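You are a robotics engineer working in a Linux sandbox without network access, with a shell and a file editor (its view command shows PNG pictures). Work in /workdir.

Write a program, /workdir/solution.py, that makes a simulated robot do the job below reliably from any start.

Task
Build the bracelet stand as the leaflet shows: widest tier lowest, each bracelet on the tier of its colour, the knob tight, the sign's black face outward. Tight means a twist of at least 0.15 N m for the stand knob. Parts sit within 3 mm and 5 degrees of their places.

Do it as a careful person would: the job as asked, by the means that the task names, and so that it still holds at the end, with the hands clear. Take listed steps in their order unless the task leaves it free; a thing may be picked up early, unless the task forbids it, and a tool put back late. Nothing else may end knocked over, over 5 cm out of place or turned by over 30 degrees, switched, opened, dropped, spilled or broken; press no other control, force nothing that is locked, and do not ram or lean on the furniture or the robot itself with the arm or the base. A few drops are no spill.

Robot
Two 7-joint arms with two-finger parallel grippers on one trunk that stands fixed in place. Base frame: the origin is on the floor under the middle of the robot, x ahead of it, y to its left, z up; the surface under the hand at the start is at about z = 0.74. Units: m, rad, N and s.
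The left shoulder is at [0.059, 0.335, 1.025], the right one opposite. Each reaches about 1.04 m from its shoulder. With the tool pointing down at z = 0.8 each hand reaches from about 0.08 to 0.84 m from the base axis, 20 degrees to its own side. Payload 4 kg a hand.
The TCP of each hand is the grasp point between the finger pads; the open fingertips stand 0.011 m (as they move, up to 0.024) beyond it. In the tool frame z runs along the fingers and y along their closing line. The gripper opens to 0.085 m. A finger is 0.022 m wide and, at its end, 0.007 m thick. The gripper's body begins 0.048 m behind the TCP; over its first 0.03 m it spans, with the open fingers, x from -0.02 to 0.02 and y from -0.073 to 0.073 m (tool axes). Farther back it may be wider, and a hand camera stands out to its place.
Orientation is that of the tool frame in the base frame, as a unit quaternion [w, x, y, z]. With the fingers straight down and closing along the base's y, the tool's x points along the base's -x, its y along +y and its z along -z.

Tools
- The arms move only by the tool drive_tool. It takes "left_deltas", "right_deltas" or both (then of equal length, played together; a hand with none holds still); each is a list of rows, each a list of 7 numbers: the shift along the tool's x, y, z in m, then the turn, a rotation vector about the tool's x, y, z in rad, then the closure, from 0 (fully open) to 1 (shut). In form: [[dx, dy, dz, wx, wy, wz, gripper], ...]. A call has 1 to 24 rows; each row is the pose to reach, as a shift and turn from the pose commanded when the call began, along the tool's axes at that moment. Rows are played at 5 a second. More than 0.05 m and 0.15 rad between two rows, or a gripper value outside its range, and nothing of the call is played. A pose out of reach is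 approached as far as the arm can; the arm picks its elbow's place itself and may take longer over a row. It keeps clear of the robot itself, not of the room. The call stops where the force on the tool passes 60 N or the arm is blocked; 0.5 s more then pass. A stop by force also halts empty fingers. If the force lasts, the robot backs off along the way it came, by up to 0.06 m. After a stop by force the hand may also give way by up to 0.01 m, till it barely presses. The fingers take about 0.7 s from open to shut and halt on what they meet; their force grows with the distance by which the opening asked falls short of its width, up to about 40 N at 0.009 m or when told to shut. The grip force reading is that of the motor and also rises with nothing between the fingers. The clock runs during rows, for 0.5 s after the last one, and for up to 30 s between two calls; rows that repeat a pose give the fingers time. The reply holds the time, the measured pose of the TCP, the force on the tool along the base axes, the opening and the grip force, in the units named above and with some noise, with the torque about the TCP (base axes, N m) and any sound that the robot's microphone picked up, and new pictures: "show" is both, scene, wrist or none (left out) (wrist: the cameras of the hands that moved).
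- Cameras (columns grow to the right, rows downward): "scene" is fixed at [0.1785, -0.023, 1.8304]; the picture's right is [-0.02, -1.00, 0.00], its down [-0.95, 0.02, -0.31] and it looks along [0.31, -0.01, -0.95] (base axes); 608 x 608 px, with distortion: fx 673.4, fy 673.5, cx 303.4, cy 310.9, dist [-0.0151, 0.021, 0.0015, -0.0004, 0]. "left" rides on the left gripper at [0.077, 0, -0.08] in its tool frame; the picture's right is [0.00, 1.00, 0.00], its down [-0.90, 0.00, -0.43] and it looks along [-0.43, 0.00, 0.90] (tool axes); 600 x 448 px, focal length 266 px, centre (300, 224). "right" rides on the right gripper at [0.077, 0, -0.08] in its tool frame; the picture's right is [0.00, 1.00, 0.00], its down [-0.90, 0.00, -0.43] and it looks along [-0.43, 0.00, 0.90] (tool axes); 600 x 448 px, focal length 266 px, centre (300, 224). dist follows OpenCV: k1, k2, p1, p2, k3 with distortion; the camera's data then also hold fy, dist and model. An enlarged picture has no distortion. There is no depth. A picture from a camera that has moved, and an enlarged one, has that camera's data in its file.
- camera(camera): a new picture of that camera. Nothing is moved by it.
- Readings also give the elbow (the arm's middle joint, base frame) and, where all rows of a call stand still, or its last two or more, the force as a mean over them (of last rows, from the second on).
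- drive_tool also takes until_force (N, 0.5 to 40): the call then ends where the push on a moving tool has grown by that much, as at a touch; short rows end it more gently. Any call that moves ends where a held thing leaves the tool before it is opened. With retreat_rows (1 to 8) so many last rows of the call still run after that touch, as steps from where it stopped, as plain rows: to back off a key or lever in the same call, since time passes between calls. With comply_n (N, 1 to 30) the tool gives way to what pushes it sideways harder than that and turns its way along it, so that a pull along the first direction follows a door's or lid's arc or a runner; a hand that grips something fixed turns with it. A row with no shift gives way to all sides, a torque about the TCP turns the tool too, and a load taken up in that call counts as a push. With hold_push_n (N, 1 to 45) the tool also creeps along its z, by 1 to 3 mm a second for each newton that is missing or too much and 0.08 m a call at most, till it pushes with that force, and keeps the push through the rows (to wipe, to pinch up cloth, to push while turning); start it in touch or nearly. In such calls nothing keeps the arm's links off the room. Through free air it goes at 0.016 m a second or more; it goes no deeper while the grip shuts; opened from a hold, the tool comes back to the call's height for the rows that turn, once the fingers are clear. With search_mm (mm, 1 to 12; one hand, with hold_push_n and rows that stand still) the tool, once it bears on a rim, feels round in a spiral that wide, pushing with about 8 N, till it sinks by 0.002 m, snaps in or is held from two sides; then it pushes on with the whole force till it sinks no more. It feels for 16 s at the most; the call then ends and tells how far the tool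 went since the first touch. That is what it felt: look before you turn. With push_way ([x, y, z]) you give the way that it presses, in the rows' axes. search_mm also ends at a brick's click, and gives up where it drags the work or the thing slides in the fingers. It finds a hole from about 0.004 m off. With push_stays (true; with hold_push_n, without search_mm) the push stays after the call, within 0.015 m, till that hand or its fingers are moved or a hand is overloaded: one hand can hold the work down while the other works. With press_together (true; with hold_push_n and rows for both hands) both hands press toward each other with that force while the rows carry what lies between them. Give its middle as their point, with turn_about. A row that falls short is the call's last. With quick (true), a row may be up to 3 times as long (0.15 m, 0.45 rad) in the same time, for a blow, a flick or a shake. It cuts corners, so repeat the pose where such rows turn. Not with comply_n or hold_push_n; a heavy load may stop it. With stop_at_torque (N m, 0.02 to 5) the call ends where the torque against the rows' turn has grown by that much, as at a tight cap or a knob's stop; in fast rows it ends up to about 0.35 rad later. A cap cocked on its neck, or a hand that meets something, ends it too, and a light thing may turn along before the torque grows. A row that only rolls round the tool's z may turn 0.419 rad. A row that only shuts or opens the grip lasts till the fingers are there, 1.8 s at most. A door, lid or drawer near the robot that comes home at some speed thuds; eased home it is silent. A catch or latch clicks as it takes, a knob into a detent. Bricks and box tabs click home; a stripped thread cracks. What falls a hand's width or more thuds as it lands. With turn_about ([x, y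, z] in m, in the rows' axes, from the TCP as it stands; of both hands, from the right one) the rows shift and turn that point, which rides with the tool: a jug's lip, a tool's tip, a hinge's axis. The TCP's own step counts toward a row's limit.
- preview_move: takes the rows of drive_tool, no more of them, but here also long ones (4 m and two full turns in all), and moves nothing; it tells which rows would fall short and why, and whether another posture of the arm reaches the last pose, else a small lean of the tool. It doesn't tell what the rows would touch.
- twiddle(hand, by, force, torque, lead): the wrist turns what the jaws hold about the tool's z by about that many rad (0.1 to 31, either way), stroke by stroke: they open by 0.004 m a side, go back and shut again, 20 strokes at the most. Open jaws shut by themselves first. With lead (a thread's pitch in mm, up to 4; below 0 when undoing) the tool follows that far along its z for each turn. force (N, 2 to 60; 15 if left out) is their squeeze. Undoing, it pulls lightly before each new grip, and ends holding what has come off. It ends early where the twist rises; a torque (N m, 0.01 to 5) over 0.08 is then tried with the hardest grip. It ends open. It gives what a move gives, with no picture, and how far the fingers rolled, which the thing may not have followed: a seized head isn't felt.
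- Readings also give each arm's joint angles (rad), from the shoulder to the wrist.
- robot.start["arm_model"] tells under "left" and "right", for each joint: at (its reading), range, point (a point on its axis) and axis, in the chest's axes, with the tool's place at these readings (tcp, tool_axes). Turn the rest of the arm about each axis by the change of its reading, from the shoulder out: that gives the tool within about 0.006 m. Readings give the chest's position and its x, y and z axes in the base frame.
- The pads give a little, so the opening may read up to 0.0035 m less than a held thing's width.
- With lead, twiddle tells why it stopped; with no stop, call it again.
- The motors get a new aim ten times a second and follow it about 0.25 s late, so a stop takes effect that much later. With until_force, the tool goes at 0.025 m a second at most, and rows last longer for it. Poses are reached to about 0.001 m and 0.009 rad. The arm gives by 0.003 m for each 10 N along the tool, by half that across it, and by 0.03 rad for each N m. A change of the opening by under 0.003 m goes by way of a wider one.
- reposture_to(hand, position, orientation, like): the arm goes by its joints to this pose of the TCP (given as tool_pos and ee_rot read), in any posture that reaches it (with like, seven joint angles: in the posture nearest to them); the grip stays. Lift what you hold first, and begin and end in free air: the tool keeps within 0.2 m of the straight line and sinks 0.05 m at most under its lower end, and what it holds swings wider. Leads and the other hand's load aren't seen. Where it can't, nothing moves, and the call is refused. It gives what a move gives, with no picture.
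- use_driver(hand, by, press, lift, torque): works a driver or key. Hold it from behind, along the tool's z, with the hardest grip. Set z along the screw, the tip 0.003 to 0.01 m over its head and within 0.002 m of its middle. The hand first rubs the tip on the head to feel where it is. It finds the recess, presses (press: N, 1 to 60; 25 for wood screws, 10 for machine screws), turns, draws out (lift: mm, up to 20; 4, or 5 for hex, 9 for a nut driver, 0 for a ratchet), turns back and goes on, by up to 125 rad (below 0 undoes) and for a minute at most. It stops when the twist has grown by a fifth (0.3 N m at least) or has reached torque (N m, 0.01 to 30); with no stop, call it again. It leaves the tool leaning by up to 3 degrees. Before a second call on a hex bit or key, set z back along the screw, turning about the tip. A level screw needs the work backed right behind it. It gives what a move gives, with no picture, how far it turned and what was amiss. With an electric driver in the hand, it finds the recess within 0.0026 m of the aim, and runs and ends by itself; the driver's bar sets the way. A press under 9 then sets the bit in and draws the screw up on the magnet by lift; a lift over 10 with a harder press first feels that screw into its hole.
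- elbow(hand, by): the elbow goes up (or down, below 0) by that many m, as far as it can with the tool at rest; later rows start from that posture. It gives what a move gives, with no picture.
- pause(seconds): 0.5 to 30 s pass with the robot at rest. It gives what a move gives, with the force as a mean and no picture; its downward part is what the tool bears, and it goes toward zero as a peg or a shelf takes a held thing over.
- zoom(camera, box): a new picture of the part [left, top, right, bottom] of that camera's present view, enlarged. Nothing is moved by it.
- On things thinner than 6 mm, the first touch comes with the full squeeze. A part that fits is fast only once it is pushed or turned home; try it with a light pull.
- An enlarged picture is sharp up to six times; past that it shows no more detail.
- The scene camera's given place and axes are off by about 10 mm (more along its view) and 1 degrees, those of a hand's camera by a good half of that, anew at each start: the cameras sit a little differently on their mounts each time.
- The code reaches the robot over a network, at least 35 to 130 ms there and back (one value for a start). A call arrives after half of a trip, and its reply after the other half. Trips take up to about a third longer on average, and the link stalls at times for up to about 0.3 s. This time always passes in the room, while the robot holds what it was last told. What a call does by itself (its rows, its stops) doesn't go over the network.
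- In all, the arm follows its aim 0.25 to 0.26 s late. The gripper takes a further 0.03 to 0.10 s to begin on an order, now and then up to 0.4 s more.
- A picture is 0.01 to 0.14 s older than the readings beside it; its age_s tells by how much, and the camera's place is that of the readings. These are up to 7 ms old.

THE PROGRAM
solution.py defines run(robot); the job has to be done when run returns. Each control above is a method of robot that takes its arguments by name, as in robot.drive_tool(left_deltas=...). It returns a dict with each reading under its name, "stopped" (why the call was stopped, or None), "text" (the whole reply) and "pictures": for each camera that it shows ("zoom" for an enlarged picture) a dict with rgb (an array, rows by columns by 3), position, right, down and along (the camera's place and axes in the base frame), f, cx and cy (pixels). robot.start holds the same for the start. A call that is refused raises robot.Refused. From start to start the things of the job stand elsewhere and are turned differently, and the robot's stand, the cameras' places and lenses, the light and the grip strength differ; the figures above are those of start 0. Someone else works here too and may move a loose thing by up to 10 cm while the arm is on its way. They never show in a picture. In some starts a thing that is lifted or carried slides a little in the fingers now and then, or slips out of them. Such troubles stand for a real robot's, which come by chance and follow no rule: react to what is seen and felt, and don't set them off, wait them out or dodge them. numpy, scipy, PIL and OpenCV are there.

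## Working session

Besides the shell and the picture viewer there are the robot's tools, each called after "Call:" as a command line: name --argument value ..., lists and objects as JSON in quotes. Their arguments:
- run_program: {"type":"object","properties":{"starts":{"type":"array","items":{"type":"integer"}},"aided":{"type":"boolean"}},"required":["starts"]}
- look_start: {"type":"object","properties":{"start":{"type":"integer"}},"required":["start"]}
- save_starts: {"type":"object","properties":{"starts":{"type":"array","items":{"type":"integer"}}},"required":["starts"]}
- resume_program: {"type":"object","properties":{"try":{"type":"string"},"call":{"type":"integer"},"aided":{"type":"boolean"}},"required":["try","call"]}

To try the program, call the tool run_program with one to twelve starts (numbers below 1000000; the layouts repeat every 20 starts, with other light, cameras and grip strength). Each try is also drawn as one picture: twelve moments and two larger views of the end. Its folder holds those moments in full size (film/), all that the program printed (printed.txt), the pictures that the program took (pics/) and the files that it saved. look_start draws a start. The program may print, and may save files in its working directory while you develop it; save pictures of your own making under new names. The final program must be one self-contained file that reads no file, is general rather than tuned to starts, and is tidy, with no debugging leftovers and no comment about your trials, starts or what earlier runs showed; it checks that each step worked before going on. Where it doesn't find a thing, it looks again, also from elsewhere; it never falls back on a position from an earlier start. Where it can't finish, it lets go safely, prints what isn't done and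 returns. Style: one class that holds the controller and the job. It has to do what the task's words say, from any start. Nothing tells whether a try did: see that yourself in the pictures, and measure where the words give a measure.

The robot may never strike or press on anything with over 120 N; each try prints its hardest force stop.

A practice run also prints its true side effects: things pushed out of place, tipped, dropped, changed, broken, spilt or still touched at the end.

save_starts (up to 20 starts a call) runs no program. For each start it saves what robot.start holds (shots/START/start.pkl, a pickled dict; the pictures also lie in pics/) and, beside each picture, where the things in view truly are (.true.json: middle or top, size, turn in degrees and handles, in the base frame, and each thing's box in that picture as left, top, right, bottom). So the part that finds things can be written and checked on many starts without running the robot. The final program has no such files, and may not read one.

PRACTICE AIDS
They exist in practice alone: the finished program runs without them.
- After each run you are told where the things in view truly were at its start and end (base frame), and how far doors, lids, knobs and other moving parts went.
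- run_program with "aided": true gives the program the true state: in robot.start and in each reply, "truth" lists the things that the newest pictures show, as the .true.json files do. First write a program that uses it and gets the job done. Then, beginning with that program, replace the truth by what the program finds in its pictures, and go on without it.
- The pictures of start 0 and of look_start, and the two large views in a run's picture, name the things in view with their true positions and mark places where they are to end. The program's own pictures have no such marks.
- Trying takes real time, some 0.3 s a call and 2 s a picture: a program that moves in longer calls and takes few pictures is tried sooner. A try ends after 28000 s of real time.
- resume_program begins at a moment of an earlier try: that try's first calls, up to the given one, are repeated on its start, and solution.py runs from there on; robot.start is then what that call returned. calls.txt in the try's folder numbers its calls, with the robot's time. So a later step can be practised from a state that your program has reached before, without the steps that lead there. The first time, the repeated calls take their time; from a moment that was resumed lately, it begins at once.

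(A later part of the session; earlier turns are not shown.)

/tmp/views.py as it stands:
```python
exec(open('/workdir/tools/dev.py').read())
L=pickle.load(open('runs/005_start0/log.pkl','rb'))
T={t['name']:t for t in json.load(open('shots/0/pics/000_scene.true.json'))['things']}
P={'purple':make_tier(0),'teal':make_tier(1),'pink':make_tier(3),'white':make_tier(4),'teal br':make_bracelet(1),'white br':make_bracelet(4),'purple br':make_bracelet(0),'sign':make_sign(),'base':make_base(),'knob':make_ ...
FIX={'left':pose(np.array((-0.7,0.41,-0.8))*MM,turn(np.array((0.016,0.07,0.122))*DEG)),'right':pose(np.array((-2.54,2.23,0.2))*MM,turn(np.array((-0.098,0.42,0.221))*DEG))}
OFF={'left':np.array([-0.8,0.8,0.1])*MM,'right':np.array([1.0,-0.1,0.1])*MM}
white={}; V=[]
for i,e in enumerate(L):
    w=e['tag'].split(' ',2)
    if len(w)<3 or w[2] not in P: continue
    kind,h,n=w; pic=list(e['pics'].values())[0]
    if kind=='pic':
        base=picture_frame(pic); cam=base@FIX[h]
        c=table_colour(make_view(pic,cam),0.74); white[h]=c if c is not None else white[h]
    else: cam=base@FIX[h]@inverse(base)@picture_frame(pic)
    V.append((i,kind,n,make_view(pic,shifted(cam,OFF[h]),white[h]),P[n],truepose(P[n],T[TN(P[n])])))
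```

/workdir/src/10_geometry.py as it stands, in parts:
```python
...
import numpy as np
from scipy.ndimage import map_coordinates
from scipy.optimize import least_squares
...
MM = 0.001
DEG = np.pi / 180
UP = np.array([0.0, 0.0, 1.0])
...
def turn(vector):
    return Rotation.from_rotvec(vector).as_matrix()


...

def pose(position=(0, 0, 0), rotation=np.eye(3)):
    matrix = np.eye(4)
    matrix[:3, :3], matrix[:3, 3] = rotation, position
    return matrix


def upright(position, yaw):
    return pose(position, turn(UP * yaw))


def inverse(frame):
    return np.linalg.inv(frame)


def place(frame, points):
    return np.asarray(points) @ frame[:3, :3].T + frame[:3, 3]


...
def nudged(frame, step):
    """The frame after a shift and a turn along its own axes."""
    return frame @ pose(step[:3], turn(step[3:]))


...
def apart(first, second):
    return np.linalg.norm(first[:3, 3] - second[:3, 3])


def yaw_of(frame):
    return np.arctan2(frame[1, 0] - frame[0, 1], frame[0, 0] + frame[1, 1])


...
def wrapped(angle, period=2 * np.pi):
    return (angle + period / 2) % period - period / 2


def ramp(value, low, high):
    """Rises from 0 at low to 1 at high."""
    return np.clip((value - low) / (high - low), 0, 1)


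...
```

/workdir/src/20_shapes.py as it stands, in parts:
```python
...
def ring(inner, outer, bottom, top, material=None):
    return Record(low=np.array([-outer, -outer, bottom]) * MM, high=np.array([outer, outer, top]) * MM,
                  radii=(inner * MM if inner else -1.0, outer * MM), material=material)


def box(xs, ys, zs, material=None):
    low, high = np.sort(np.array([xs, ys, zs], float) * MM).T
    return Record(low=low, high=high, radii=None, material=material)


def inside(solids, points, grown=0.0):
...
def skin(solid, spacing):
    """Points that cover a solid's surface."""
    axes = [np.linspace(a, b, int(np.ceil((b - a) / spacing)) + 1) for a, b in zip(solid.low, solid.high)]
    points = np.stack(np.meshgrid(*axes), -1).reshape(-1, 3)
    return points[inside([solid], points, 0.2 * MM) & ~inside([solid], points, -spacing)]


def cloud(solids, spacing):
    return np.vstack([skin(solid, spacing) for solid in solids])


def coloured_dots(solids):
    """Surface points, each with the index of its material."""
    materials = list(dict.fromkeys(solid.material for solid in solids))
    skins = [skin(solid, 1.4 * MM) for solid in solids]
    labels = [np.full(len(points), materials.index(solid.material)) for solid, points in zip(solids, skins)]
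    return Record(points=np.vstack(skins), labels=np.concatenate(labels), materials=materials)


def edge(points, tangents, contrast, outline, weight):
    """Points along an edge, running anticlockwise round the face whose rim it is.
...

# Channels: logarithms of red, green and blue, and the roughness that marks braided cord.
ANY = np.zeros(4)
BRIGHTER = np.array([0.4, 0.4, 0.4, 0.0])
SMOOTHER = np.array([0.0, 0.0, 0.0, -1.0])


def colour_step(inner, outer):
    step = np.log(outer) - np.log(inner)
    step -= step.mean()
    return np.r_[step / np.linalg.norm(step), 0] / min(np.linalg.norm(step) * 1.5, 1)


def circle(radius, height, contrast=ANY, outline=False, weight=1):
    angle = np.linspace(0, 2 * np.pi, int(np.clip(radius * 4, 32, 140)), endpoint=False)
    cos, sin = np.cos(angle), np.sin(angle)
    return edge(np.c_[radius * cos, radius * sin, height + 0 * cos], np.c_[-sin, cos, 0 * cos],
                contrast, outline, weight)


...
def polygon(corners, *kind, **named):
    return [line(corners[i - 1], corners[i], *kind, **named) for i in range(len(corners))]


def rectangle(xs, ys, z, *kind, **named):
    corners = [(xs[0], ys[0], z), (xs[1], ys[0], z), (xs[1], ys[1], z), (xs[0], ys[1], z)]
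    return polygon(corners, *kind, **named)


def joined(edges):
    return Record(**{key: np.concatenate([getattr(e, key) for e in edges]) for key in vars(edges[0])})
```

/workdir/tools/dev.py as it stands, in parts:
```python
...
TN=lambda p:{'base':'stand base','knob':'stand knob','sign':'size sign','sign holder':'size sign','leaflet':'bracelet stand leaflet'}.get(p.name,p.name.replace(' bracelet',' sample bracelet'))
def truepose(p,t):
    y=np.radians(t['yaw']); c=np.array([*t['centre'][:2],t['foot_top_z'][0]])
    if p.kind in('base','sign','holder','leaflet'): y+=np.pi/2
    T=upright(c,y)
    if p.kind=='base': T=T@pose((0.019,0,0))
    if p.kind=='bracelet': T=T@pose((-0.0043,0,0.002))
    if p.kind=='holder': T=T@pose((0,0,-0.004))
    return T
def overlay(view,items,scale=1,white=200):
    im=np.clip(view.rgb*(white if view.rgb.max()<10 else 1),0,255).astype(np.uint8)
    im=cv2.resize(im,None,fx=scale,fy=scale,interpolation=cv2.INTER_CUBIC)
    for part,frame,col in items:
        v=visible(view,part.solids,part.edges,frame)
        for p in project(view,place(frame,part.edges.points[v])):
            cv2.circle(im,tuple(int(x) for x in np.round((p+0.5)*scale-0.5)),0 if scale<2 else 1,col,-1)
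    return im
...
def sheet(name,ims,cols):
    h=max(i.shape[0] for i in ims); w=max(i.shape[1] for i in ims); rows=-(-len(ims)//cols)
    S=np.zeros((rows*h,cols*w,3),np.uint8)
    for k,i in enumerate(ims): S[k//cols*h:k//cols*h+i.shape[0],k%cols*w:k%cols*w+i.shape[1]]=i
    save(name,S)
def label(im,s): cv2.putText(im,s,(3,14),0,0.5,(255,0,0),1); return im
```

View /tmp/a.png

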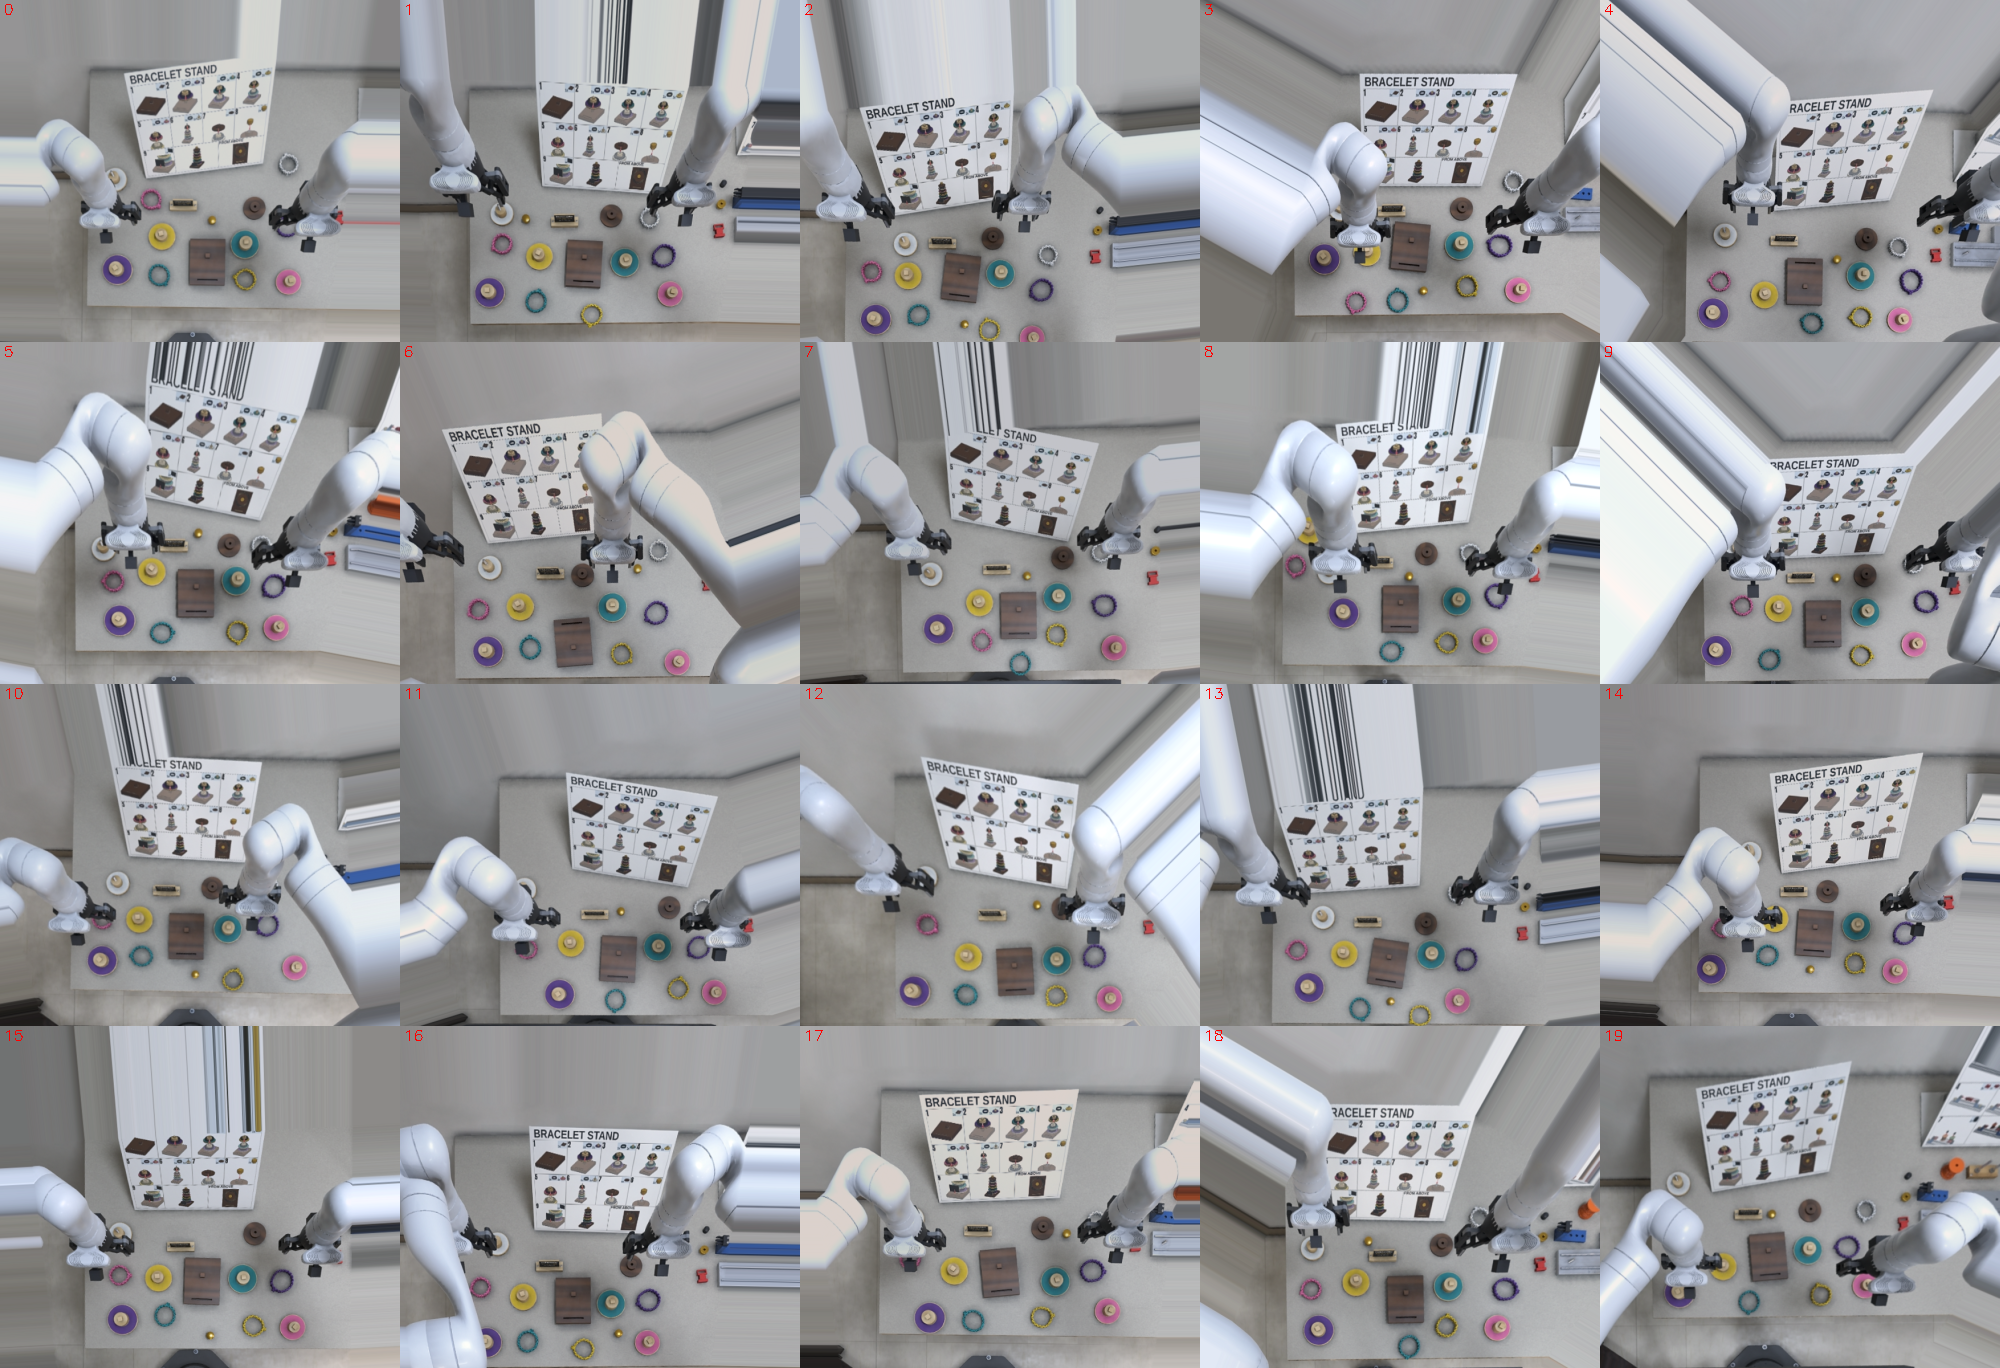

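```bash
cd /workdir; python3 - <<'EOF'
import re
s=open('src/20_shapes.py').read()
s=s.replace('''# Channels: logarithms of red, green and blue, and the roughness that marks braided cord.
ANY = np.zeros(4)
BRIGHTER = np.array([0.4, 0.4, 0.4, 0.0])
SMOOTHER = np.array([0.0, 0.0, 0.0, -1.0])
''','''# Channels: logarithms of red, green and blue, and the texture that marks braided cord.
ANY = np.zeros(4)
BRIGHTER = np.array([0.4, 0.4, 0.4, 0.0])
SMOOTHER = np.array([0.0, 0.0, 0.0, -1.0])
''')
open('src/20_shapes.py','w').write(s)
EOF
cat > src/30_parts.py <<'EOF'
# ---------------------------------------------------------------- the parts
# A part's frame has its origin under its axis, z up and x toward the back of the stand.

TIER_COLOURS = ("purple", "teal", "yellow", "pink", "white")      # widest first
BASE_TOP, TIER_PITCH, FELT, DISC_HEIGHT = 24.0, 33.0, 9.2, 18.0   # mm
STUD_TOP, SLOT_X, SLOT_DEPTH, PEG = 62.0, -83.0, 12.0, (-8, 8)    # mm
LABEL_WIDTH = 22 * MM
# Colours as multiples of the table's.
SHADES = {"purple": (0.56, 0.42, 0.9), "teal": (0.3, 0.74, 0.82), "yellow": (1.2, 1.08, 0.4),
          "pink": (1.25, 0.68, 1.0), "white": (1.2, 1.24, 1.3), "wood": (1.2, 1.08, 0.84),
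          "brass": (0.95, 0.76, 0.28), "table": (1.0, 1.0, 1.0)}


def make_part(name, kind, solids, edges, seat=(0, 0, 0), repeats=1, dots=None, **sizes):
    """seat: its place on the base. repeats: how many turns about its axis fit that place.
    dots: what it looks like, if not like its solids. sizes: its width between the fingers, the lowest
    height of their tips (floor), and how far over its seat it first meets the stand (entry).
    """
    return Record(name=name, kind=kind, solids=solids, edges=joined(edges), seat=pose(np.array(seat) * MM),
                  repeats=repeats, cloud=cloud(solids, 6 * MM if kind == "leaflet" else 2.5 * MM),
                  dots=dots or coloured_dots(solids), pose=None, mounted=False,
                  **{key: value * MM for key, value in sizes.items()})


def make_base():
    xs, ys, slot = (-100, 62), (-62, 62), ((SLOT_X - 3, SLOT_X + 3), (-35.6, 35.6))
    solids = [box(xs, ys, (0, BASE_TOP), "walnut"), box(PEG, PEG, (BASE_TOP, 33.5), "walnut"),
              box(*slot, (BASE_TOP - 1, BASE_TOP + 0.1), "slot")]
    edges = (rectangle(xs, ys, BASE_TOP - 0.2, BRIGHTER, outline=True) + rectangle(xs, ys, BASE_TOP - 0.2, weight=0.3)
             + rectangle(*slot, BASE_TOP, BRIGHTER) + rectangle(PEG, PEG, 33.4, weight=0.5))
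    return make_part("base", "base", solids, edges)


def make_tier(level):
    colour, felt, hub = TIER_COLOURS[level], 51.8 - 2.95 * level, 24.3 - 1.6 * level
    to_wood = colour_step(SHADES[colour], SHADES["wood"])
    solids = [ring(0, felt + 1.5, 0, FELT - 0.2, "wood"), ring(0, felt, 4, FELT, colour),
              ring(0, hub, 4, TIER_PITCH, "wood")]
    edges = [circle(felt, FELT, to_wood), circle(hub, FELT, -to_wood), circle(hub - 0.5, 32.6, weight=0.5)]
    if colour == TIER_COLOURS[-1]:
        solids.append(ring(0, 4, 30, STUD_TOP))
        edges.append(circle(3, STUD_TOP, weight=0.5))
    else:
        solids.append(ring(0, 10, 30, 42.4, "wood"))
    return make_part(f"{colour} tier", "tier", solids, edges, (0, 0, BASE_TOP + level * TIER_PITCH), 4,
                     width=2 * hub, floor=FELT + 3, entry=9.5)


def make_bracelet(level):
    colour, middle = TIER_COLOURS[level], 34.8 - 1.6 * level
    inner, outer, cord = middle - 4.6, middle + 4.6, f"{colour} cord"
    solids = [ring(inner, outer, 1.5, 17.5, cord), box((middle, outer + 9), (-6, 6), (4, 15), cord)]
    edges = [circle(radius, height, contrast, outline=True) for height in (2.5, 16.5)
             for radius, contrast in ((outer, SMOOTHER), (inner, -SMOOTHER))]
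    over_hub = (STUD_TOP if colour == TIER_COLOURS[-1] else 42.4) - FELT
    return make_part(f"{colour} bracelet", "bracelet", solids, edges, (0, 0, BASE_TOP + level * TIER_PITCH + FELT),
                     dots=coloured_dots(solids[:1]), width=2 * outer, floor=3, entry=over_hub)


def make_disc():
    solids = [ring(0, 40, 0, 6, "walnut"), ring(0, 17, 0, DISC_HEIGHT, "walnut")]
    edges = [circle(40, 6, BRIGHTER, outline=True), circle(40, 0, BRIGHTER, outline=True, weight=0.5),
             circle(17, DISC_HEIGHT, weight=0.5), circle(4.5, DISC_HEIGHT, BRIGHTER, weight=2)]
    return make_part("top disc", "disc", solids, edges, (0, 0, BASE_TOP + 5 * TIER_PITCH), 24,
                     width=34, floor=8, entry=STUD_TOP - TIER_PITCH)


def make_knob():
    to_table = colour_step(SHADES["brass"], SHADES["table"])
    solids = [ring(0, 9.5, 0, 7, "brass"), ring(0, 13.75, 6, 17.8, "brass"), ring(0, 9, 17, 20, "brass")]
    edges = [circle(radius, height, to_table, outline=True) for radius, height in ((13.75, 6), (13.75, 17.8), (9.5, 0))]
    return make_part("knob", "knob", solids, edges, (0, 0, BASE_TOP + 5 * TIER_PITCH + DISC_HEIGHT), 24,
                     width=27.5, floor=5, entry=STUD_TOP - TIER_PITCH - DISC_HEIGHT)


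def sign_solids(foot):
    return [box((-2.3, 2.5), (-35, 35), (foot, foot + 52), "wood"),
            box((-2.6, -2.0), (-34.5, 34.5), (foot, foot + 51.5), "black")]


def make_sign():
    face = polygon([(-2.5, 34.6, 0), (-2.5, -34.6, 0), (-2.5, -34.6, 51.6), (-2.5, 34.6, 51.6)], BRIGHTER)
    edges = face + rectangle((-2.3, 2.3), (-34.8, 34.8), 51.7)
    return make_part("sign", "sign", sign_solids(0), edges, (SLOT_X, 0, BASE_TOP - SLOT_DEPTH), width=5, entry=SLOT_DEPTH)


SIGN_IN_HOLDER = pose((0, 0, 4 * MM))


def make_holder():
    solids = [box((-16, 16), (-48, 48), (0, 14), "wood")]
    return make_part("sign holder", "holder", solids, rectangle((-15.8, 15.8), (-47.8, 47.8), 13.7),
                     dots=coloured_dots(solids + sign_solids(4)))


def make_leaflet():
    """The sheet leans back from the middle of its lower edge."""
    solids = [box((z / 2 - 2, z / 2 + 30), (-212, 212), (z, z + 12)) for z in range(0, 260, 12)]
    y, z = np.mgrid[-210:210:1.2, 0:150:0.8].reshape(2, -1)
    dots = Record(points=np.c_[z / 2, y, z] * MM, labels=np.zeros(len(y), int), materials=["paper"])
    edges = polygon([(0, 210, 1), (0, -210, 1), (133, -210, 265), (133, 210, 265)], -BRIGHTER)
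    return make_part("leaflet", "leaflet", solids, edges, dots=dots)


# ---------------------------------------------------------------- the hand (tool frame)

FULL_OPENING = 0.0855
CAMERA_PLACE = np.array([0.077, 0, -0.08])


def fingertip(opening):
    """How far the fingertips stand beyond the TCP; their links swing forward as they shut."""
    return np.sqrt(0.0572 ** 2 - (opening / 2 - 0.005) ** 2) - 0.0322


def finger_solids(opening):
    half, tip = opening / 2 / MM, fingertip(opening) / MM
    solids = [box((-20, 20), (-63 - 0.3 * half, 63 + 0.3 * half), (-98, -47))]
    for side in (-1, 1):
        solids += [box((-11, 11), (side * half, side * (half + 7.5)), (tip - 38, tip)),
                   box((-11, 11), (side * half, side * (half + 13)), (tip - 38, tip - 7)),
                   box((-18, 18), (side * (half - 8), side * (half + 33)), (tip - 60, tip - 36)),
                   box((-14, 14), (side * half, side * min(half + 50, 76)), (tip - 72, tip - 52))]
    return solids


# The palm, wrist, camera with its stalk, vision module and connector.
PALM_CLOUD = cloud([ring(0, 38, -260, -97), ring(0, 60, -360, -260), box((64, 99), (-14, 14), (-111, -78)),
                    box((35, 70), (-6, 6), (-122, -98)), box((0, 79), (-46, 46), (-166, -134)),
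                    box((-56, -30), (-18, 18), (-118, -79))], 9 * MM)


def hand_cloud(opening):
    return np.vstack([PALM_CLOUD, cloud(finger_solids(opening), 8 * MM)])


EOF
cat > src/40_vision.py <<'EOF'
# ---------------------------------------------------------------- pictures

def picture_frame(picture):
    """The camera's pose as the picture gives it."""
    axes = np.array([picture["right"], picture["down"], picture["along"]]).T
    return pose(picture["position"], Rotation.from_matrix(axes).as_matrix())


def make_view(picture, camera, covers=()):
    """covers: (solids, pose) of the things known to stand in this view."""
    return Record(rgb=np.asarray(picture["rgb"], np.float32) + 1, camera=camera, covers=list(covers), channels={},
                  focal=np.array([picture["f"], picture.get("fy", picture["f"])]),
                  centre=np.array([picture["cx"], picture["cy"]]) - 0.5, dist=picture.get("dist"))


def changed(record, **fields):
    return Record(**{**vars(record), **fields})


def project(view, points):
    """Pixel columns and rows; points behind the camera land far outside the picture."""
    local = (points - view.camera[:3, 3]) @ view.camera[:3, :3]
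    flat = np.clip(local[..., :2] / np.maximum(local[..., 2:], 1e-4), -3, 3)
    if view.dist is not None:
        k1, k2, p1, p2, k3 = view.dist
        x, y = flat[..., 0], flat[..., 1]
        r2 = np.minimum(x * x + y * y, 1)
        gain = 1 + r2 * (k1 + r2 * (k2 + r2 * k3))
        flat = np.stack([x * gain + 2 * p1 * x * y + p2 * (r2 + 2 * x * x),
                         y * gain + 2 * p2 * x * y + p1 * (r2 + 2 * y * y)], -1)
    return flat * view.focal + view.centre


def sample(image, pixels):
    return cv2.remap(image, np.float32(pixels), None, cv2.INTER_LINEAR, borderMode=cv2.BORDER_REPLICATE)


def in_picture(view, pixels, border=2):
    return ((pixels > border) & (pixels < np.array(view.rgb.shape[1::-1]) - 1 - border)).all(-1)


def pixels_per_metre(view, point):
    return view.focal[0] / max((point - view.camera[:3, 3]) @ view.camera[:3, 2], 0.03)


def table_colour(view, table_z):
    """The median of the greyish pixels on the work area, or of the whole picture if that is out of sight."""
    spots = np.mgrid[0.25:0.75:0.005, -0.42:0.4:0.005, table_z:table_z + 1].reshape(3, -1).T
    pixels = project(view, spots)
    column, row = pixels[in_picture(view, pixels)].astype(int).T
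    colours = view.rgb[row, column]
    colours = colours[(colours.min(1) > 0.72 * colours.max(1)) & (colours.max(1) > 0.5 * np.median(view.rgb))]
    return np.median(colours if len(colours) > 200 else view.rgb.reshape(-1, 3), 0)


def covered_pixels(view, covers):
    """Marks the pixels that show these things."""
    mask = np.zeros(view.rgb.shape[:2], np.uint8)
    for solids, frame in covers:
        for solid in solids:
            hollow = solid.radii and solid.radii[0] > 0
            size = max(solid.high - solid.low)
            pixels = project(view, place(frame, skin(solid, size / 14))).astype(np.int32)
            if hollow:
                for pixel in pixels.tolist():
                    cv2.circle(mask, pixel, int(size / 20 * pixels_per_metre(view, frame[:3, 3])), 1, -1)
            else:
                cv2.fillConvexPoly(mask, cv2.convexHull(pixels), 1)
    return mask


def texture(logs, scale):
    """Fine contrast in the direction that has least, so that lone edges don't count; scale is in pixels a millimetre."""
    fine = cv2.GaussianBlur(logs, (0, 0), max(0.3 * scale, 0.6))
    across, down = (cv2.Sobel(fine, -1, *order) * max(scale, 2) / 8 for order in ((1, 0), (0, 1)))
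    a, b, c = (cv2.GaussianBlur(product, (0, 0), max(0.8 * scale, 1.1))
               for product in (across * across, across * down, down * down))
    return np.sqrt(np.maximum((a + c) / 2 - np.hypot((a - c) / 2, b), 0))


# ---------------------------------------------------------------- finding a part

CELL = 2 * MM


def top_view(view, centre, reach, table_z):
    """The picture laid on the level plane through centre: what its cells look like, and which are in sight."""
    steps = np.arange(-round(reach / CELL), round(reach / CELL) + 1) * CELL
    points = centre + np.stack([*np.meshgrid(steps, steps, indexing="ij"), np.zeros((len(steps),) * 2)], -1)
    pixels = project(view, points)
    scale = pixels_per_metre(view, centre)
    rgb = view.rgb / np.float32(table_colour(view, table_z))
    rough = texture(np.log(rgb.mean(-1) + 0.08), scale * MM)
    colours, rough = (sample(cv2.GaussianBlur(image, (0, 0), 0.35 * CELL * scale), pixels) for image in (rgb, rough))
    top = Record(view=view, points=points, pixels=pixels, seen=np.float32(in_picture(view, pixels)))
    hide(top, view.covers)
    top.maps = material_maps(colours, rough, top.seen > 0)
    return top


def hide(top, covers):
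    top.seen *= sample(covered_pixels(top.view, covers), top.pixels) == 0


def material_maps(rgb, rough, seen):
    """For each material, how much each cell looks like it (0 to 1)."""
    hue, saturation, value = cv2.split(cv2.cvtColor(rgb, cv2.COLOR_RGB2HSV))
    grey = ramp(saturation, 0.2, 0.12)
    plain = np.where(seen & (saturation < 0.14) & (value > 0.45), value, 1.0)
    lit = value / (cv2.medianBlur(np.uint8(np.clip(plain, 0, 2) * 127), 71) / np.float32(127))

    def tint(middle, width, least):
        off = 180 - np.abs(np.abs(hue - middle) - 180)
        return ramp(off, width + 6, width) * ramp(saturation, least - 0.08, least + 0.04)

    dark = ramp(lit, 0.9, 0.76) * ramp(lit, 0.12, 0.2) * ramp(saturation, 0.62, 0.52)
    maps = {"purple": tint(258, 22, 0.25), "teal": tint(189, 14, 0.3), "yellow": tint(50, 9, 0.46),
            "pink": tint(326, 20, 0.22), "white": grey * ramp(lit, 1.04, 1.14), "brass": tint(43, 12, 0.48),
            "wood": tint(38, 16, 0.15) * ramp(saturation, 0.56, 0.46) * ramp(lit, 0.55, 0.7),
            "walnut": dark * np.maximum(tint(15, 20, 0.1), 0.6 * ramp(saturation, 0.3, 0.2)),
            "black": ramp(lit, 0.6, 0.45), "paper": grey * ramp(value, 1.08, 1.2),
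            "slot": ramp(value / cv2.blur(value, (11, 11)), 0.9, 0.72)}
    maps.update({f"{colour} cord": maps[colour] for colour in TIER_COLOURS})
    maps["white cord"] = grey * ramp(rough, 0.02, 0.06) * ramp(lit, 0.45, 0.6)
    return {name: np.float32(values) for name, values in maps.items()}


def stencil(top, dots, frame):
    """The cells that each material of a part covers in a top view, and a band of cells round them."""
    eye, level = top.view.camera[:3, 3], top.points[0, 0, 2]
    points = place(frame, dots.points)
    flat = eye[:2] + (points[:, :2] - eye[:2]) * (eye[2] - level) / (eye[2] - points[:, 2:]) - frame[:2, 3]
    half = int(np.abs(flat).max() / CELL) + 6
    order = np.argsort(points[:, 2])
    row, column = (np.round(flat[order] / CELL).astype(int) + half).T
    image = np.full((2 * half + 1,) * 2, -1)
    image[row, column] = dots.labels[order]
    regions = {name: image == i for i, name in enumerate(dots.materials) if name and (image == i).sum() > 25}
    body = np.uint8(image >= 0)
    return regions, cv2.dilate(body, np.ones((9, 9))) > cv2.dilate(body, np.ones((3, 3)))


def match_shape(top, dots, frames, reach, nearness=0.0):
    """The best match of a shape slid by up to reach from any of these poses: (score from 0 to 1, pose)."""
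    distance = np.linalg.norm(top.points[..., :2] - frames[0][:2, 3], axis=-1)
    rows, columns = np.nonzero(distance <= reach)
    best = (0.0, frames[0])
    if not len(rows):
        return best
    first, last = np.array([rows.min(), columns.min()]), np.array([rows.max(), columns.max()]) + 1
    window = np.s_[first[0]:last[0], first[1]:last[1]]

    def total(image, kernel):
        end = last + len(kernel) - 1
        padded = np.pad(image * top.seen, len(kernel) // 2)[first[0]:end[0], first[1]:end[1]]
        return cv2.matchTemplate(padded, np.float32(kernel), cv2.TM_CCORR)

    for frame in frames:
        regions, around = stencil(top, dots, frame)
        main, *others = sorted(regions, key=lambda name: -regions[name].sum())
        body = regions[main] / regions[main].sum()
        score = total(top.maps[main], body - around / around.sum()) / np.maximum(total(np.float32(1), body), 0.6)
        for name in others:
            score *= 0.3 + 0.7 * ramp(total(top.maps[name], regions[name] / regions[name].sum()), 0, 0.6)
        score *= (distance[window] <= reach) / (1 + nearness * distance[window])
        cell = np.unravel_index(np.argmax(score), score.shape)
        if score[cell] > best[0]:
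            best = (float(score[cell]), pose(np.r_[top.points[window][cell][:2], frame[2, 3]], frame[:3, :3]))
    return best


def turned(frame, degrees):
    return [frame @ upright((0, 0, 0), angle * DEG) for angle in degrees]


def find(top, part, expected, reach, nearness=0.0):
    """Where a part stands within reach of the expected pose: (score, pose). A round one keeps its turn."""
    coarse, fine = {"base": (range(0, 360, 30), range(-186, 180, 6)), "holder": (range(0, 180, 30), range(0, 360, 6)),
                    "leaflet": ((-12, 0, 12), range(-10, 11, 2))}.get(part.kind, ((0,), (0,)))
    rough = match_shape(top, part.dots, turned(expected, coarse), reach, nearness)[1]
    return match_shape(top, part.dots, turned(rough, fine), 0.06 if len(fine) > 1 else 0.025)


# ---------------------------------------------------------------- measuring a part

def channels(view, point):
    """The channels in which edges are sought, for things as far away as point."""
    scale = round(pixels_per_metre(view, point) * MM * 2) / 2
    if scale not in view.channels:
        logs = np.log(view.rgb + 12)
        rough = ramp(texture(logs.mean(-1), scale), 0.02, 0.08)
        view.channels[scale] = np.dstack([cv2.GaussianBlur(logs, (0, 0), 0.7), np.float32(rough)])
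    return view.channels[scale]


def visible(view, solids, points, frame, outline=False, grown=-0.45 * MM):
    """Which points of a part can be seen; outline points also need the part not to lie behind them."""
    ray = place(inverse(frame), view.camera[:3, 3]) - points
    length = np.linalg.norm(ray, axis=1, keepdims=True)

    def along(steps):
        return points[:, None] + (ray / length)[:, None] * steps[..., None]

    steps = np.geomspace(0.7 * MM, 0.09, 45)[None]
    clear = ~inside(solids, along(steps), grown).any(1) & ~(outline & inside(solids, along(-steps), grown).any(1))
    far = place(frame, along(length * np.linspace(0.015, 0.9, 80)))
    for cover, cover_frame in view.covers:
        clear &= ~inside(cover, place(inverse(cover_frame), far), 1.5 * MM).any(1)
    return clear & in_picture(view, project(view, place(frame, points)), 4)


def match_edges(view, part, frame, shown, reach):
    """Pairs the shown edge points with the strongest fitting edge within reach of each."""
    edges, scale = part.edges, pixels_per_metre(view, frame[:3, 3])
    span = max(round(reach * scale), 2)
    offsets = np.arange(-span - 0.5, span + 0.6, 0.5)
    pixels = project(view, place(frame, edges.points))
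    tangent = project(view, place(frame, edges.points + edges.tangents * 0.1 * MM)) - pixels
    normal = tangent[:, ::-1] * [-1, 1] / np.maximum(np.linalg.norm(tangent, axis=1, keepdims=True), 1e-9)
    spots = pixels[:, None] + normal[:, None] * offsets[None, :, None]
    image, stride = channels(view, frame[:3, 3]), max(scale * MM, 1) if part.kind == "bracelet" else 1
    step = sample(image, spots + stride * normal[:, None]) - sample(image, spots - stride * normal[:, None])
    contrast = np.where(edges.contrast.any(1)[:, None], np.einsum("nkc,nc->nk", step, edges.contrast),
                        np.linalg.norm(step[..., :3], axis=-1))
    inner = contrast[:, 1:-1]
    peaks = inner * (inner >= contrast[:, :-2]) * (inner >= contrast[:, 2:])
    best = np.argmax(np.minimum(peaks, 0.4) * (1 - 0.5 * np.abs(offsets[1:-1]) / span), 1)
    rows = np.arange(len(best))
    before, peak, after = (contrast[rows, best + k] for k in range(3))
    offset = offsets[best + 1] + 0.25 * np.clip((before - after) / np.minimum(before - 2 * peak + after, -1e-6), -2, 2)
    used = shown & (peaks[rows, best] > (0.2 if part.kind == "bracelet" else 0.04))
    return Record(points=edges.points[used], pixels=(pixels + normal * offset[:, None])[used], normal=normal[used],
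                  weight=(edges.weight * ramp(peak, 0.02, 0.12))[used], scale=scale)


def fit(view, part, start, freedom, reach, pivot=None):
    """The pose at which a part's edges best meet the picture's: (pose, share of edges met).

    freedom: how far it may be from start, along and about the axes of pivot (or its own).
    reach: how far the first search for edges goes.
    """
    tolerance = (1.8 if part.kind == "bracelet" else 0.35) * MM
    pivot = start if pivot is None else pivot
    local, freedom, step = inverse(pivot) @ start, np.maximum(freedom, 1e-6), np.zeros(6)

    def errors(trial):
        pixels = project(view, place(nudged(pivot, trial) @ local, match.points))
        return ((pixels - match.pixels) * match.normal).sum(1) / match.scale

    for span in np.geomspace(reach, 2 * tolerance, 4):
        frame = nudged(pivot, step) @ local
        shown = visible(view, part.solids, part.edges.points, frame, part.edges.outline)
        match = match_edges(view, part, frame, shown, span)
        if len(match.points) < 15:
            return start, 0.0
        spread = max(span / 2, tolerance)
        for _ in range(6):
            off = errors(step)
            slope = np.array([errors(step + d) - off for d in np.eye(6) * 1e-6]).T * 1e6
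            weight = match.weight / (1 + (off / spread) ** 2) ** 2 / (4 * spread) ** 2
            step -= np.linalg.solve((slope.T * weight) @ slope + np.diag(freedom ** -2.0),
                                    slope.T @ (weight * off) + step / freedom ** 2)
    met = np.abs(errors(step)) < tolerance + 0.5 / match.scale
    possible = max(part.edges.weight[shown].sum(), 0.15 * part.edges.weight.sum())
    return nudged(pivot, step) @ local, match.weight[met].sum() / possible


def label_turn(view, tier, frame):
    """How far a tier is turned from frame, by the four labels on its rim; None if none shows."""
    radius, angles = tier.solids[0].radii[1], np.arange(0, 360, 0.25) * DEG
    outward = np.c_[np.cos(angles), np.sin(angles), 0 * angles]
    rim = outward * radius + UP * np.linspace(2.5, 7, 10)[:, None, None] * MM
    strip = sample(np.log(view.rgb.mean(-1)), project(view, place(frame, rim)))
    ray = place(inverse(frame), view.camera[:3, 3]) - rim[0]
    facing = ramp((ray * outward).sum(1) / np.linalg.norm(ray, axis=1), 0.05, 0.25)
    facing *= visible(view, [], rim[0], frame)
    letter = int(5 * MM / radius / angles[1]) | 1
    ink = (grey_closing(strip, (1, letter), mode="wrap") - strip).mean(0)
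    ink = grey_closing(ink, letter, mode="wrap")
    strongest = (ink * facing).max()
    evidence = (facing * (ramp(ink / max(strongest, 1e-6), 0.2, 0.5) - 0.5)).reshape(4, -1).sum(0)
    scores = uniform_filter1d(evidence, int(LABEL_WIDTH / radius / angles[1]) | 1, mode="wrap")
    if strongest < 0.08 or scores.max() < 0.12:
        return None
    return wrapped(angles[np.argmax(scores)], np.pi / 2)


def knot_turn(view, bracelet, frame):
    """How far a bracelet is turned from frame, by its knot; None if that doesn't show."""
    loop, knot = bracelet.solids
    angles = np.arange(0, 360, 2) * DEG
    radii, heights = np.mgrid[loop.high[0] + 3 * MM:knot.high[0]:2 * MM, 5 * MM:15 * MM:4 * MM].reshape(2, -1, 1)
    points = np.stack([radii * np.cos(angles), radii * np.sin(angles), heights + 0 * angles], -1)
    shown = visible(view, [loop], points.reshape(-1, 3), frame, True, 1.5 * MM).reshape(-1, len(angles))
    rough = sample(channels(view, frame[:3, 3]), project(view, place(frame, points)))[..., 3]
    scores = gaussian_filter1d((rough * shown).sum(0) / np.maximum(shown.sum(0), 2), 3, mode="wrap")
    return angles[np.argmax(scores)] if scores.max() > 0.3 else None


def adjust_camera(sightings, spots, loose, spread):
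    """The correction of a camera's pose, and the spots, that best explain where its pictures show them.

    sightings: (view, index of a spot, its pixel). loose: how far the spots may be off along the table
    and how far the table's height. spread: how far the camera may be off (m, rad). Also gives each error in pixels.
    """
    def unpack(values):
        return values[:6], spots + np.c_[values[7:].reshape(-1, 2), np.full(len(spots), values[6])]

    def errors(values):
        step, moved = unpack(values)
        return np.array([project(changed(view, camera=nudged(view.camera, step)), moved[index]) - pixel
                         for view, index, pixel in sightings])

    sizes = np.r_[np.repeat(spread, 3), loose[1], np.full(2 * len(spots), loose[0])]
    values = least_squares(lambda trial: np.r_[errors(trial).ravel() / 0.25, trial / sizes], 0 * sizes,
                           x_scale=sizes, loss="soft_l1").x
    return (*unpack(values), np.linalg.norm(errors(values), axis=1))


EOF
sed -i 's/from scipy.ndimage import map_coordinates/from scipy.ndimage import gaussian_filter1d, grey_closing, uniform_filter1d/' src/10_geometry.py
python3 - <<'EOF'
s=open('/workdir/tools/dev.py').read()
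s=s.replace("v=visible(view,part.solids,part.edges,frame)","v=visible(view,part.solids,part.edges.points,frame,part.edges.outline)")
s=s.replace("    if p.kind=='holder'","    if p.kind=='leaflet': T=T@pose((-0.0965,0,0))\n    if p.kind=='holder'")
open('/workdir/tools/dev.py','w').write(s)
s=open('/tmp/views.py').read()
s=s.replace("""        c=table_colour(make_view(pic,cam),0.74); white[h]=c if c is not None else white[h]
""","").replace(",white[h])",")").replace("    else: cam=base@FIX[h]@inverse(base)@picture_frame(pic)","    else: cam=picture_frame(pic)@FIX[h]; assert np.abs(picture_frame(pic)-base).max()<1e-3")
open('/tmp/views.py','w').write(s)
EOF
cp /tmp/views.py tools/views.py
cat > /tmp/t4.py <<'EOF'
exec(open('/tmp/views.py').read())
rng=np.random.default_rng(0); ims=[]
for i,kind,n,v,part,tp in V:
    if part.kind not in('tier','bracelet','knob'): continue
    st=tp@upright(rng.normal(0,1.5e-3,3)*[1,1,0],0.5); t0=time.time()
    f,q=fit(v,part,st,np.array([.004,.004,.0005,.002,.002,0]),0.005)
    a={'tier':label_turn,'bracelet':knot_turn}.get(part.kind,lambda *a:None)(v,part,f)
    print(i,kind,n,np.round((f[:3,3]-tp[:3,3])*1e3,2),'yaw',None if a is None else round(np.degrees(wrapped(a+0.5,2*np.pi/part.repeats)),1),'q %.2f'%q,'px/mm %.1f'%(pixels_per_metre(v,f[:3,3])*MM),'%.2fs'%(time.time()-t0))
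EOF
python3 /tmp/t4.py
```

```text
32 pic purple [ 0.04  0.03 -0.22] yaw None q 0.99 px/mm 1.1 0.12s
33 zoom purple [ 0.13  0.13 -0.  ] yaw None q 1.00 px/mm 3.3 0.11s
36 pic purple [ 0.33  0.08 -0.29] yaw -2.9 q 0.99 px/mm 1.2 0.10s
37 zoom purple [ 0.36  0.01 -0.07] yaw None q 0.99 px/mm 3.4 0.11s
40 pic purple [-0.07  0.71 -0.27] yaw -0.9 q 0.99 px/mm 1.0 0.10s
41 zoom purple [ 0.21  0.26 -0.18] yaw -0.9 q 1.00 px/mm 3.6 0.11s
45 pic teal br [-1.8  -0.96  0.02] yaw -1.4 q 0.90 px/mm 1.3 0.11s
46 zoom teal br [-2.24 -0.73  0.01] yaw 0.6 q 0.91 px/mm 4.2 0.16s
49 pic teal br [-1.63 -1.71  0.01] yaw -1.4 q 0.82 px/mm 1.2 0.12s
50 zoom teal br [-1.04 -0.51 -0.01] yaw -1.4 q 0.71 px/mm 4.3 0.13s
54 pic white [-0.05 -0.25 -0.21] yaw 2.6 q 0.91 px/mm 1.2 0.10s
55 zoom white [-0.03 -0.29  0.12] yaw None q 0.98 px/mm 4.0 0.11s
58 pic white [-1.22  0.64 -0.03] yaw 1.4 q 0.70 px/mm 1.0 0.10s
59 zoom white [-0.24 -0.12  0.22] yaw 1.6 q 0.98 px/mm 4.2 0.11s
62 pic white [-0.19 -0.1  -0.24] yaw -0.4 q 0.98 px/mm 1.2 0.10s
63 zoom white [-0.17 -0.05  0.13] yaw None q 0.97 px/mm 3.9 0.11s
103 pic knob [-0.64  0.19 -0.01] yaw None q 0.66 px/mm 1.3 0.05s
104 zoom knob [-0.15  0.14 -0.03] yaw None q 0.96 px/mm 8.6 0.08s
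107 pic knob [-0.71 -1.15  0.01] yaw None q 0.42 px/mm 1.2 0.05s
108 zoom knob [ 0.66  0.86 -0.05] yaw None q 0.73 px/mm 8.8 0.08s
111 pic knob [-0.29 -0.55 -0.01] yaw None q 0.59 px/mm 1.3 0.06s
112 zoom knob [-0.25  0.06 -0.03] yaw None q 0.77 px/mm 8.6 0.08s
129 pic teal [ 0.21  0.04 -0.4 ] yaw None q 1.00 px/mm 1.2 0.11s
130 zoom teal [0.23 0.04 0.01] yaw None q 1.00 px/mm 3.3 0.10s
133 pic teal [ 0.14  0.39 -0.29] yaw -0.4 q 0.92 px/mm 1.2 0.10s
134 zoom teal [ 0.18  0.18 -0.08] yaw None q 0.94 px/mm 3.4 0.11s
138 pic pink [-0.19 -0.46 -0.31] yaw None q 1.00 px/mm 1.2 0.10s
139 zoom pink [-0.29 -0.47 -0.04] yaw None q 1.00 px/mm 3.3 0.10s
142 pic pink [-0.3  -0.09 -0.28] yaw 0.1 q 0.96 px/mm 1.2 0.10s
143 zoom pink [-0.23 -0.26 -0.15] yaw 0.1 q 0.98 px/mm 3.4 0.10s
147 pic white br [-0.44  0.73  0.04] yaw None q 0.93 px/mm 1.3 0.10s
148 zoom white br [-0.56  0.67  0.04] yaw None q 0.94 px/mm 4.4 0.13s
152 pic purple br [-0.11 -0.15  0.02] yaw 0.6 q 0.70 px/mm 1.3 0.11s
153 zoom purple br [-0.09 -0.08  0.  ] yaw -1.4 q 0.72 px/mm 3.9 0.13s
156 pic purple br [ 0.23 -2.07 -0.  ] yaw None q 0.91 px/mm 1.2 0.10s
157 zoom purple br [ 0.02 -2.17  0.02] yaw None q 0.94 px/mm 4.1 0.12s
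```

```bash
cd /workdir; cat > /tmp/t2.py <<'EOF'
exec(open('/workdir/tools/dev.py').read())
t0=time.time()
parts=[make_leaflet(),make_base(),make_holder()]+[make_tier(i) for i in range(5)]+[make_disc()]+[make_bracelet(i) for i in range(5)]+[make_knob()]
print(time.time()-t0,[len(p.cloud) for p in parts],len(hand_cloud(0.08)))
ims=[]
for i in range(20):
    s=pickle.load(open(f'shots/{i}/start.pkl','rb')); p=s['pictures']['scene']; T={t['name']:t for t in json.load(open(f'shots/{i}/pics/000_scene.true.json'))['things']}
    v=make_view(p,picture_frame(p)); o=[]; t0=time.time(); items=[]
    top=top_view(v,np.array([0.55,-0.03,0.752]),0.66,0.74)
    for q in parts:
        c,r,n=pose([0.5,-0.03,0.74]),0.55,0.5
        if q.kind=='leaflet': c,r=pose([0.72,0,0.74]),0.3
        if q.kind=='knob': c,n=B,5
        sc,P=find(top,q,c,r,n)
        if q.kind=='base': B=P
        if sc>0.2: hide(top,[(q.solids,P)]+([(sign_solids(4),P)] if q.kind=='holder' else [])); items.append((q,P,(255,0,0)))
        if TN(q) in T:
            tp=truepose(q,T[TN(q)]); e=apart(tp,P)*1e3; o.append('%2d%s'%(sc*100,' ' if e<50 else '!')+('%d'%np.degrees(wrapped(yaw_of(tp)-yaw_of(P))) if q.kind in('base','holder','leaflet') else ''))
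        else: o.append('%2d-'%(sc*100))
    print(i,' '.join('%5s'%x for x in o),round(time.time()-t0,1),flush=True)
    ims.append(label(cv2.resize(overlay(v,items),None,fx=0.65,fy=0.65,interpolation=cv2.INTER_AREA),str(i)))
sheet('/tmp/a.png',ims,5)
EOF
python3 /tmp/t2.py; grep -h -A8 '"thumb nut"' shots/1/pics/000_scene.true.json | tr -d ' \n' | cut -c1-200
```

```text
0.17394733428955078 [38304, 17172, 2840, 13820, 12568, 10760, 9856, 8408, 4124, 2320, 2464, 2256, 2144, 1984, 799] 4196
0   39-  61 0  77 0   88    85    91    85    64    90    23    73    60    76    75    62  4.0
1 40!-3 78 -3  73 0   88    79    90    76    79    93    66    72    63    77    60    62  4.1
2  46 2  66 0  80 0   93    86    94    89    92    75    67    72    61    79    74    68  4.1
3   35-  66 0  78 0   93    79    40    78    25!   94    67    74    60    76    62    72  4.0
4   34-  61 0  70 0   94    68    94    66    72    68    67!   69    60    75    62!   69  3.9
5  34!9  63 0  76 0   95    84    98    81    57    95    65    73    58    79    34    63  4.0
6  37!2 77 -2  77 0   93    89    96    83    95    77    65    73    58    77    79    63  4.1
7   48-  43 0  80 0   90    81    93    83    82    55    62    77    55    78    51    60  4.2
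8   25-  71 0  58 0   91    82    36    83    19!   94    50    74    62    81    45    70  4.1
9 35!-2  43 0  81 0   94    73    94    68    16!   61    68    73    58    75    31!   71  6.5
10 36!11  61 0  82 0   86    80    90    77    87    76    47    73    60    37    29!   60  4.3
11   47- 43 -3  79 0   88    81    91    79    20    82    53    75    56    43    45    61  4.2
12  38 0  80 3  91 0   91    90    96    89    18!   51    68    73    61    84    27!   68  5.2
13  48 0 76 -2  80 0   89    81    91    81    90    73    64    75    58    79    36!   61  4.6
14   31-  64 2  79 0   87    81    27    80    23    91    53    72    60    41    27!   64  4.2
15   50- 65 -2  78 0   91    82    94    86    40    90    64    73    61    77    30!   64  4.1
16  47 0  50 0  74 0   40    81    90    82    44    80    66    74    61    82    23!   71  4.1
17   37-  76 0  87 0   95    84    97    83    21    93    66    76    59    26    34!   68  4.2
18  40!0 53 -6  81 0   91    86    95    87    56    90    68    74    60    77    60    71  4.2
19   50- 66 -2  82 0   41    77    69    47    76    92    66    74    56     5!   66    58  4.2
```

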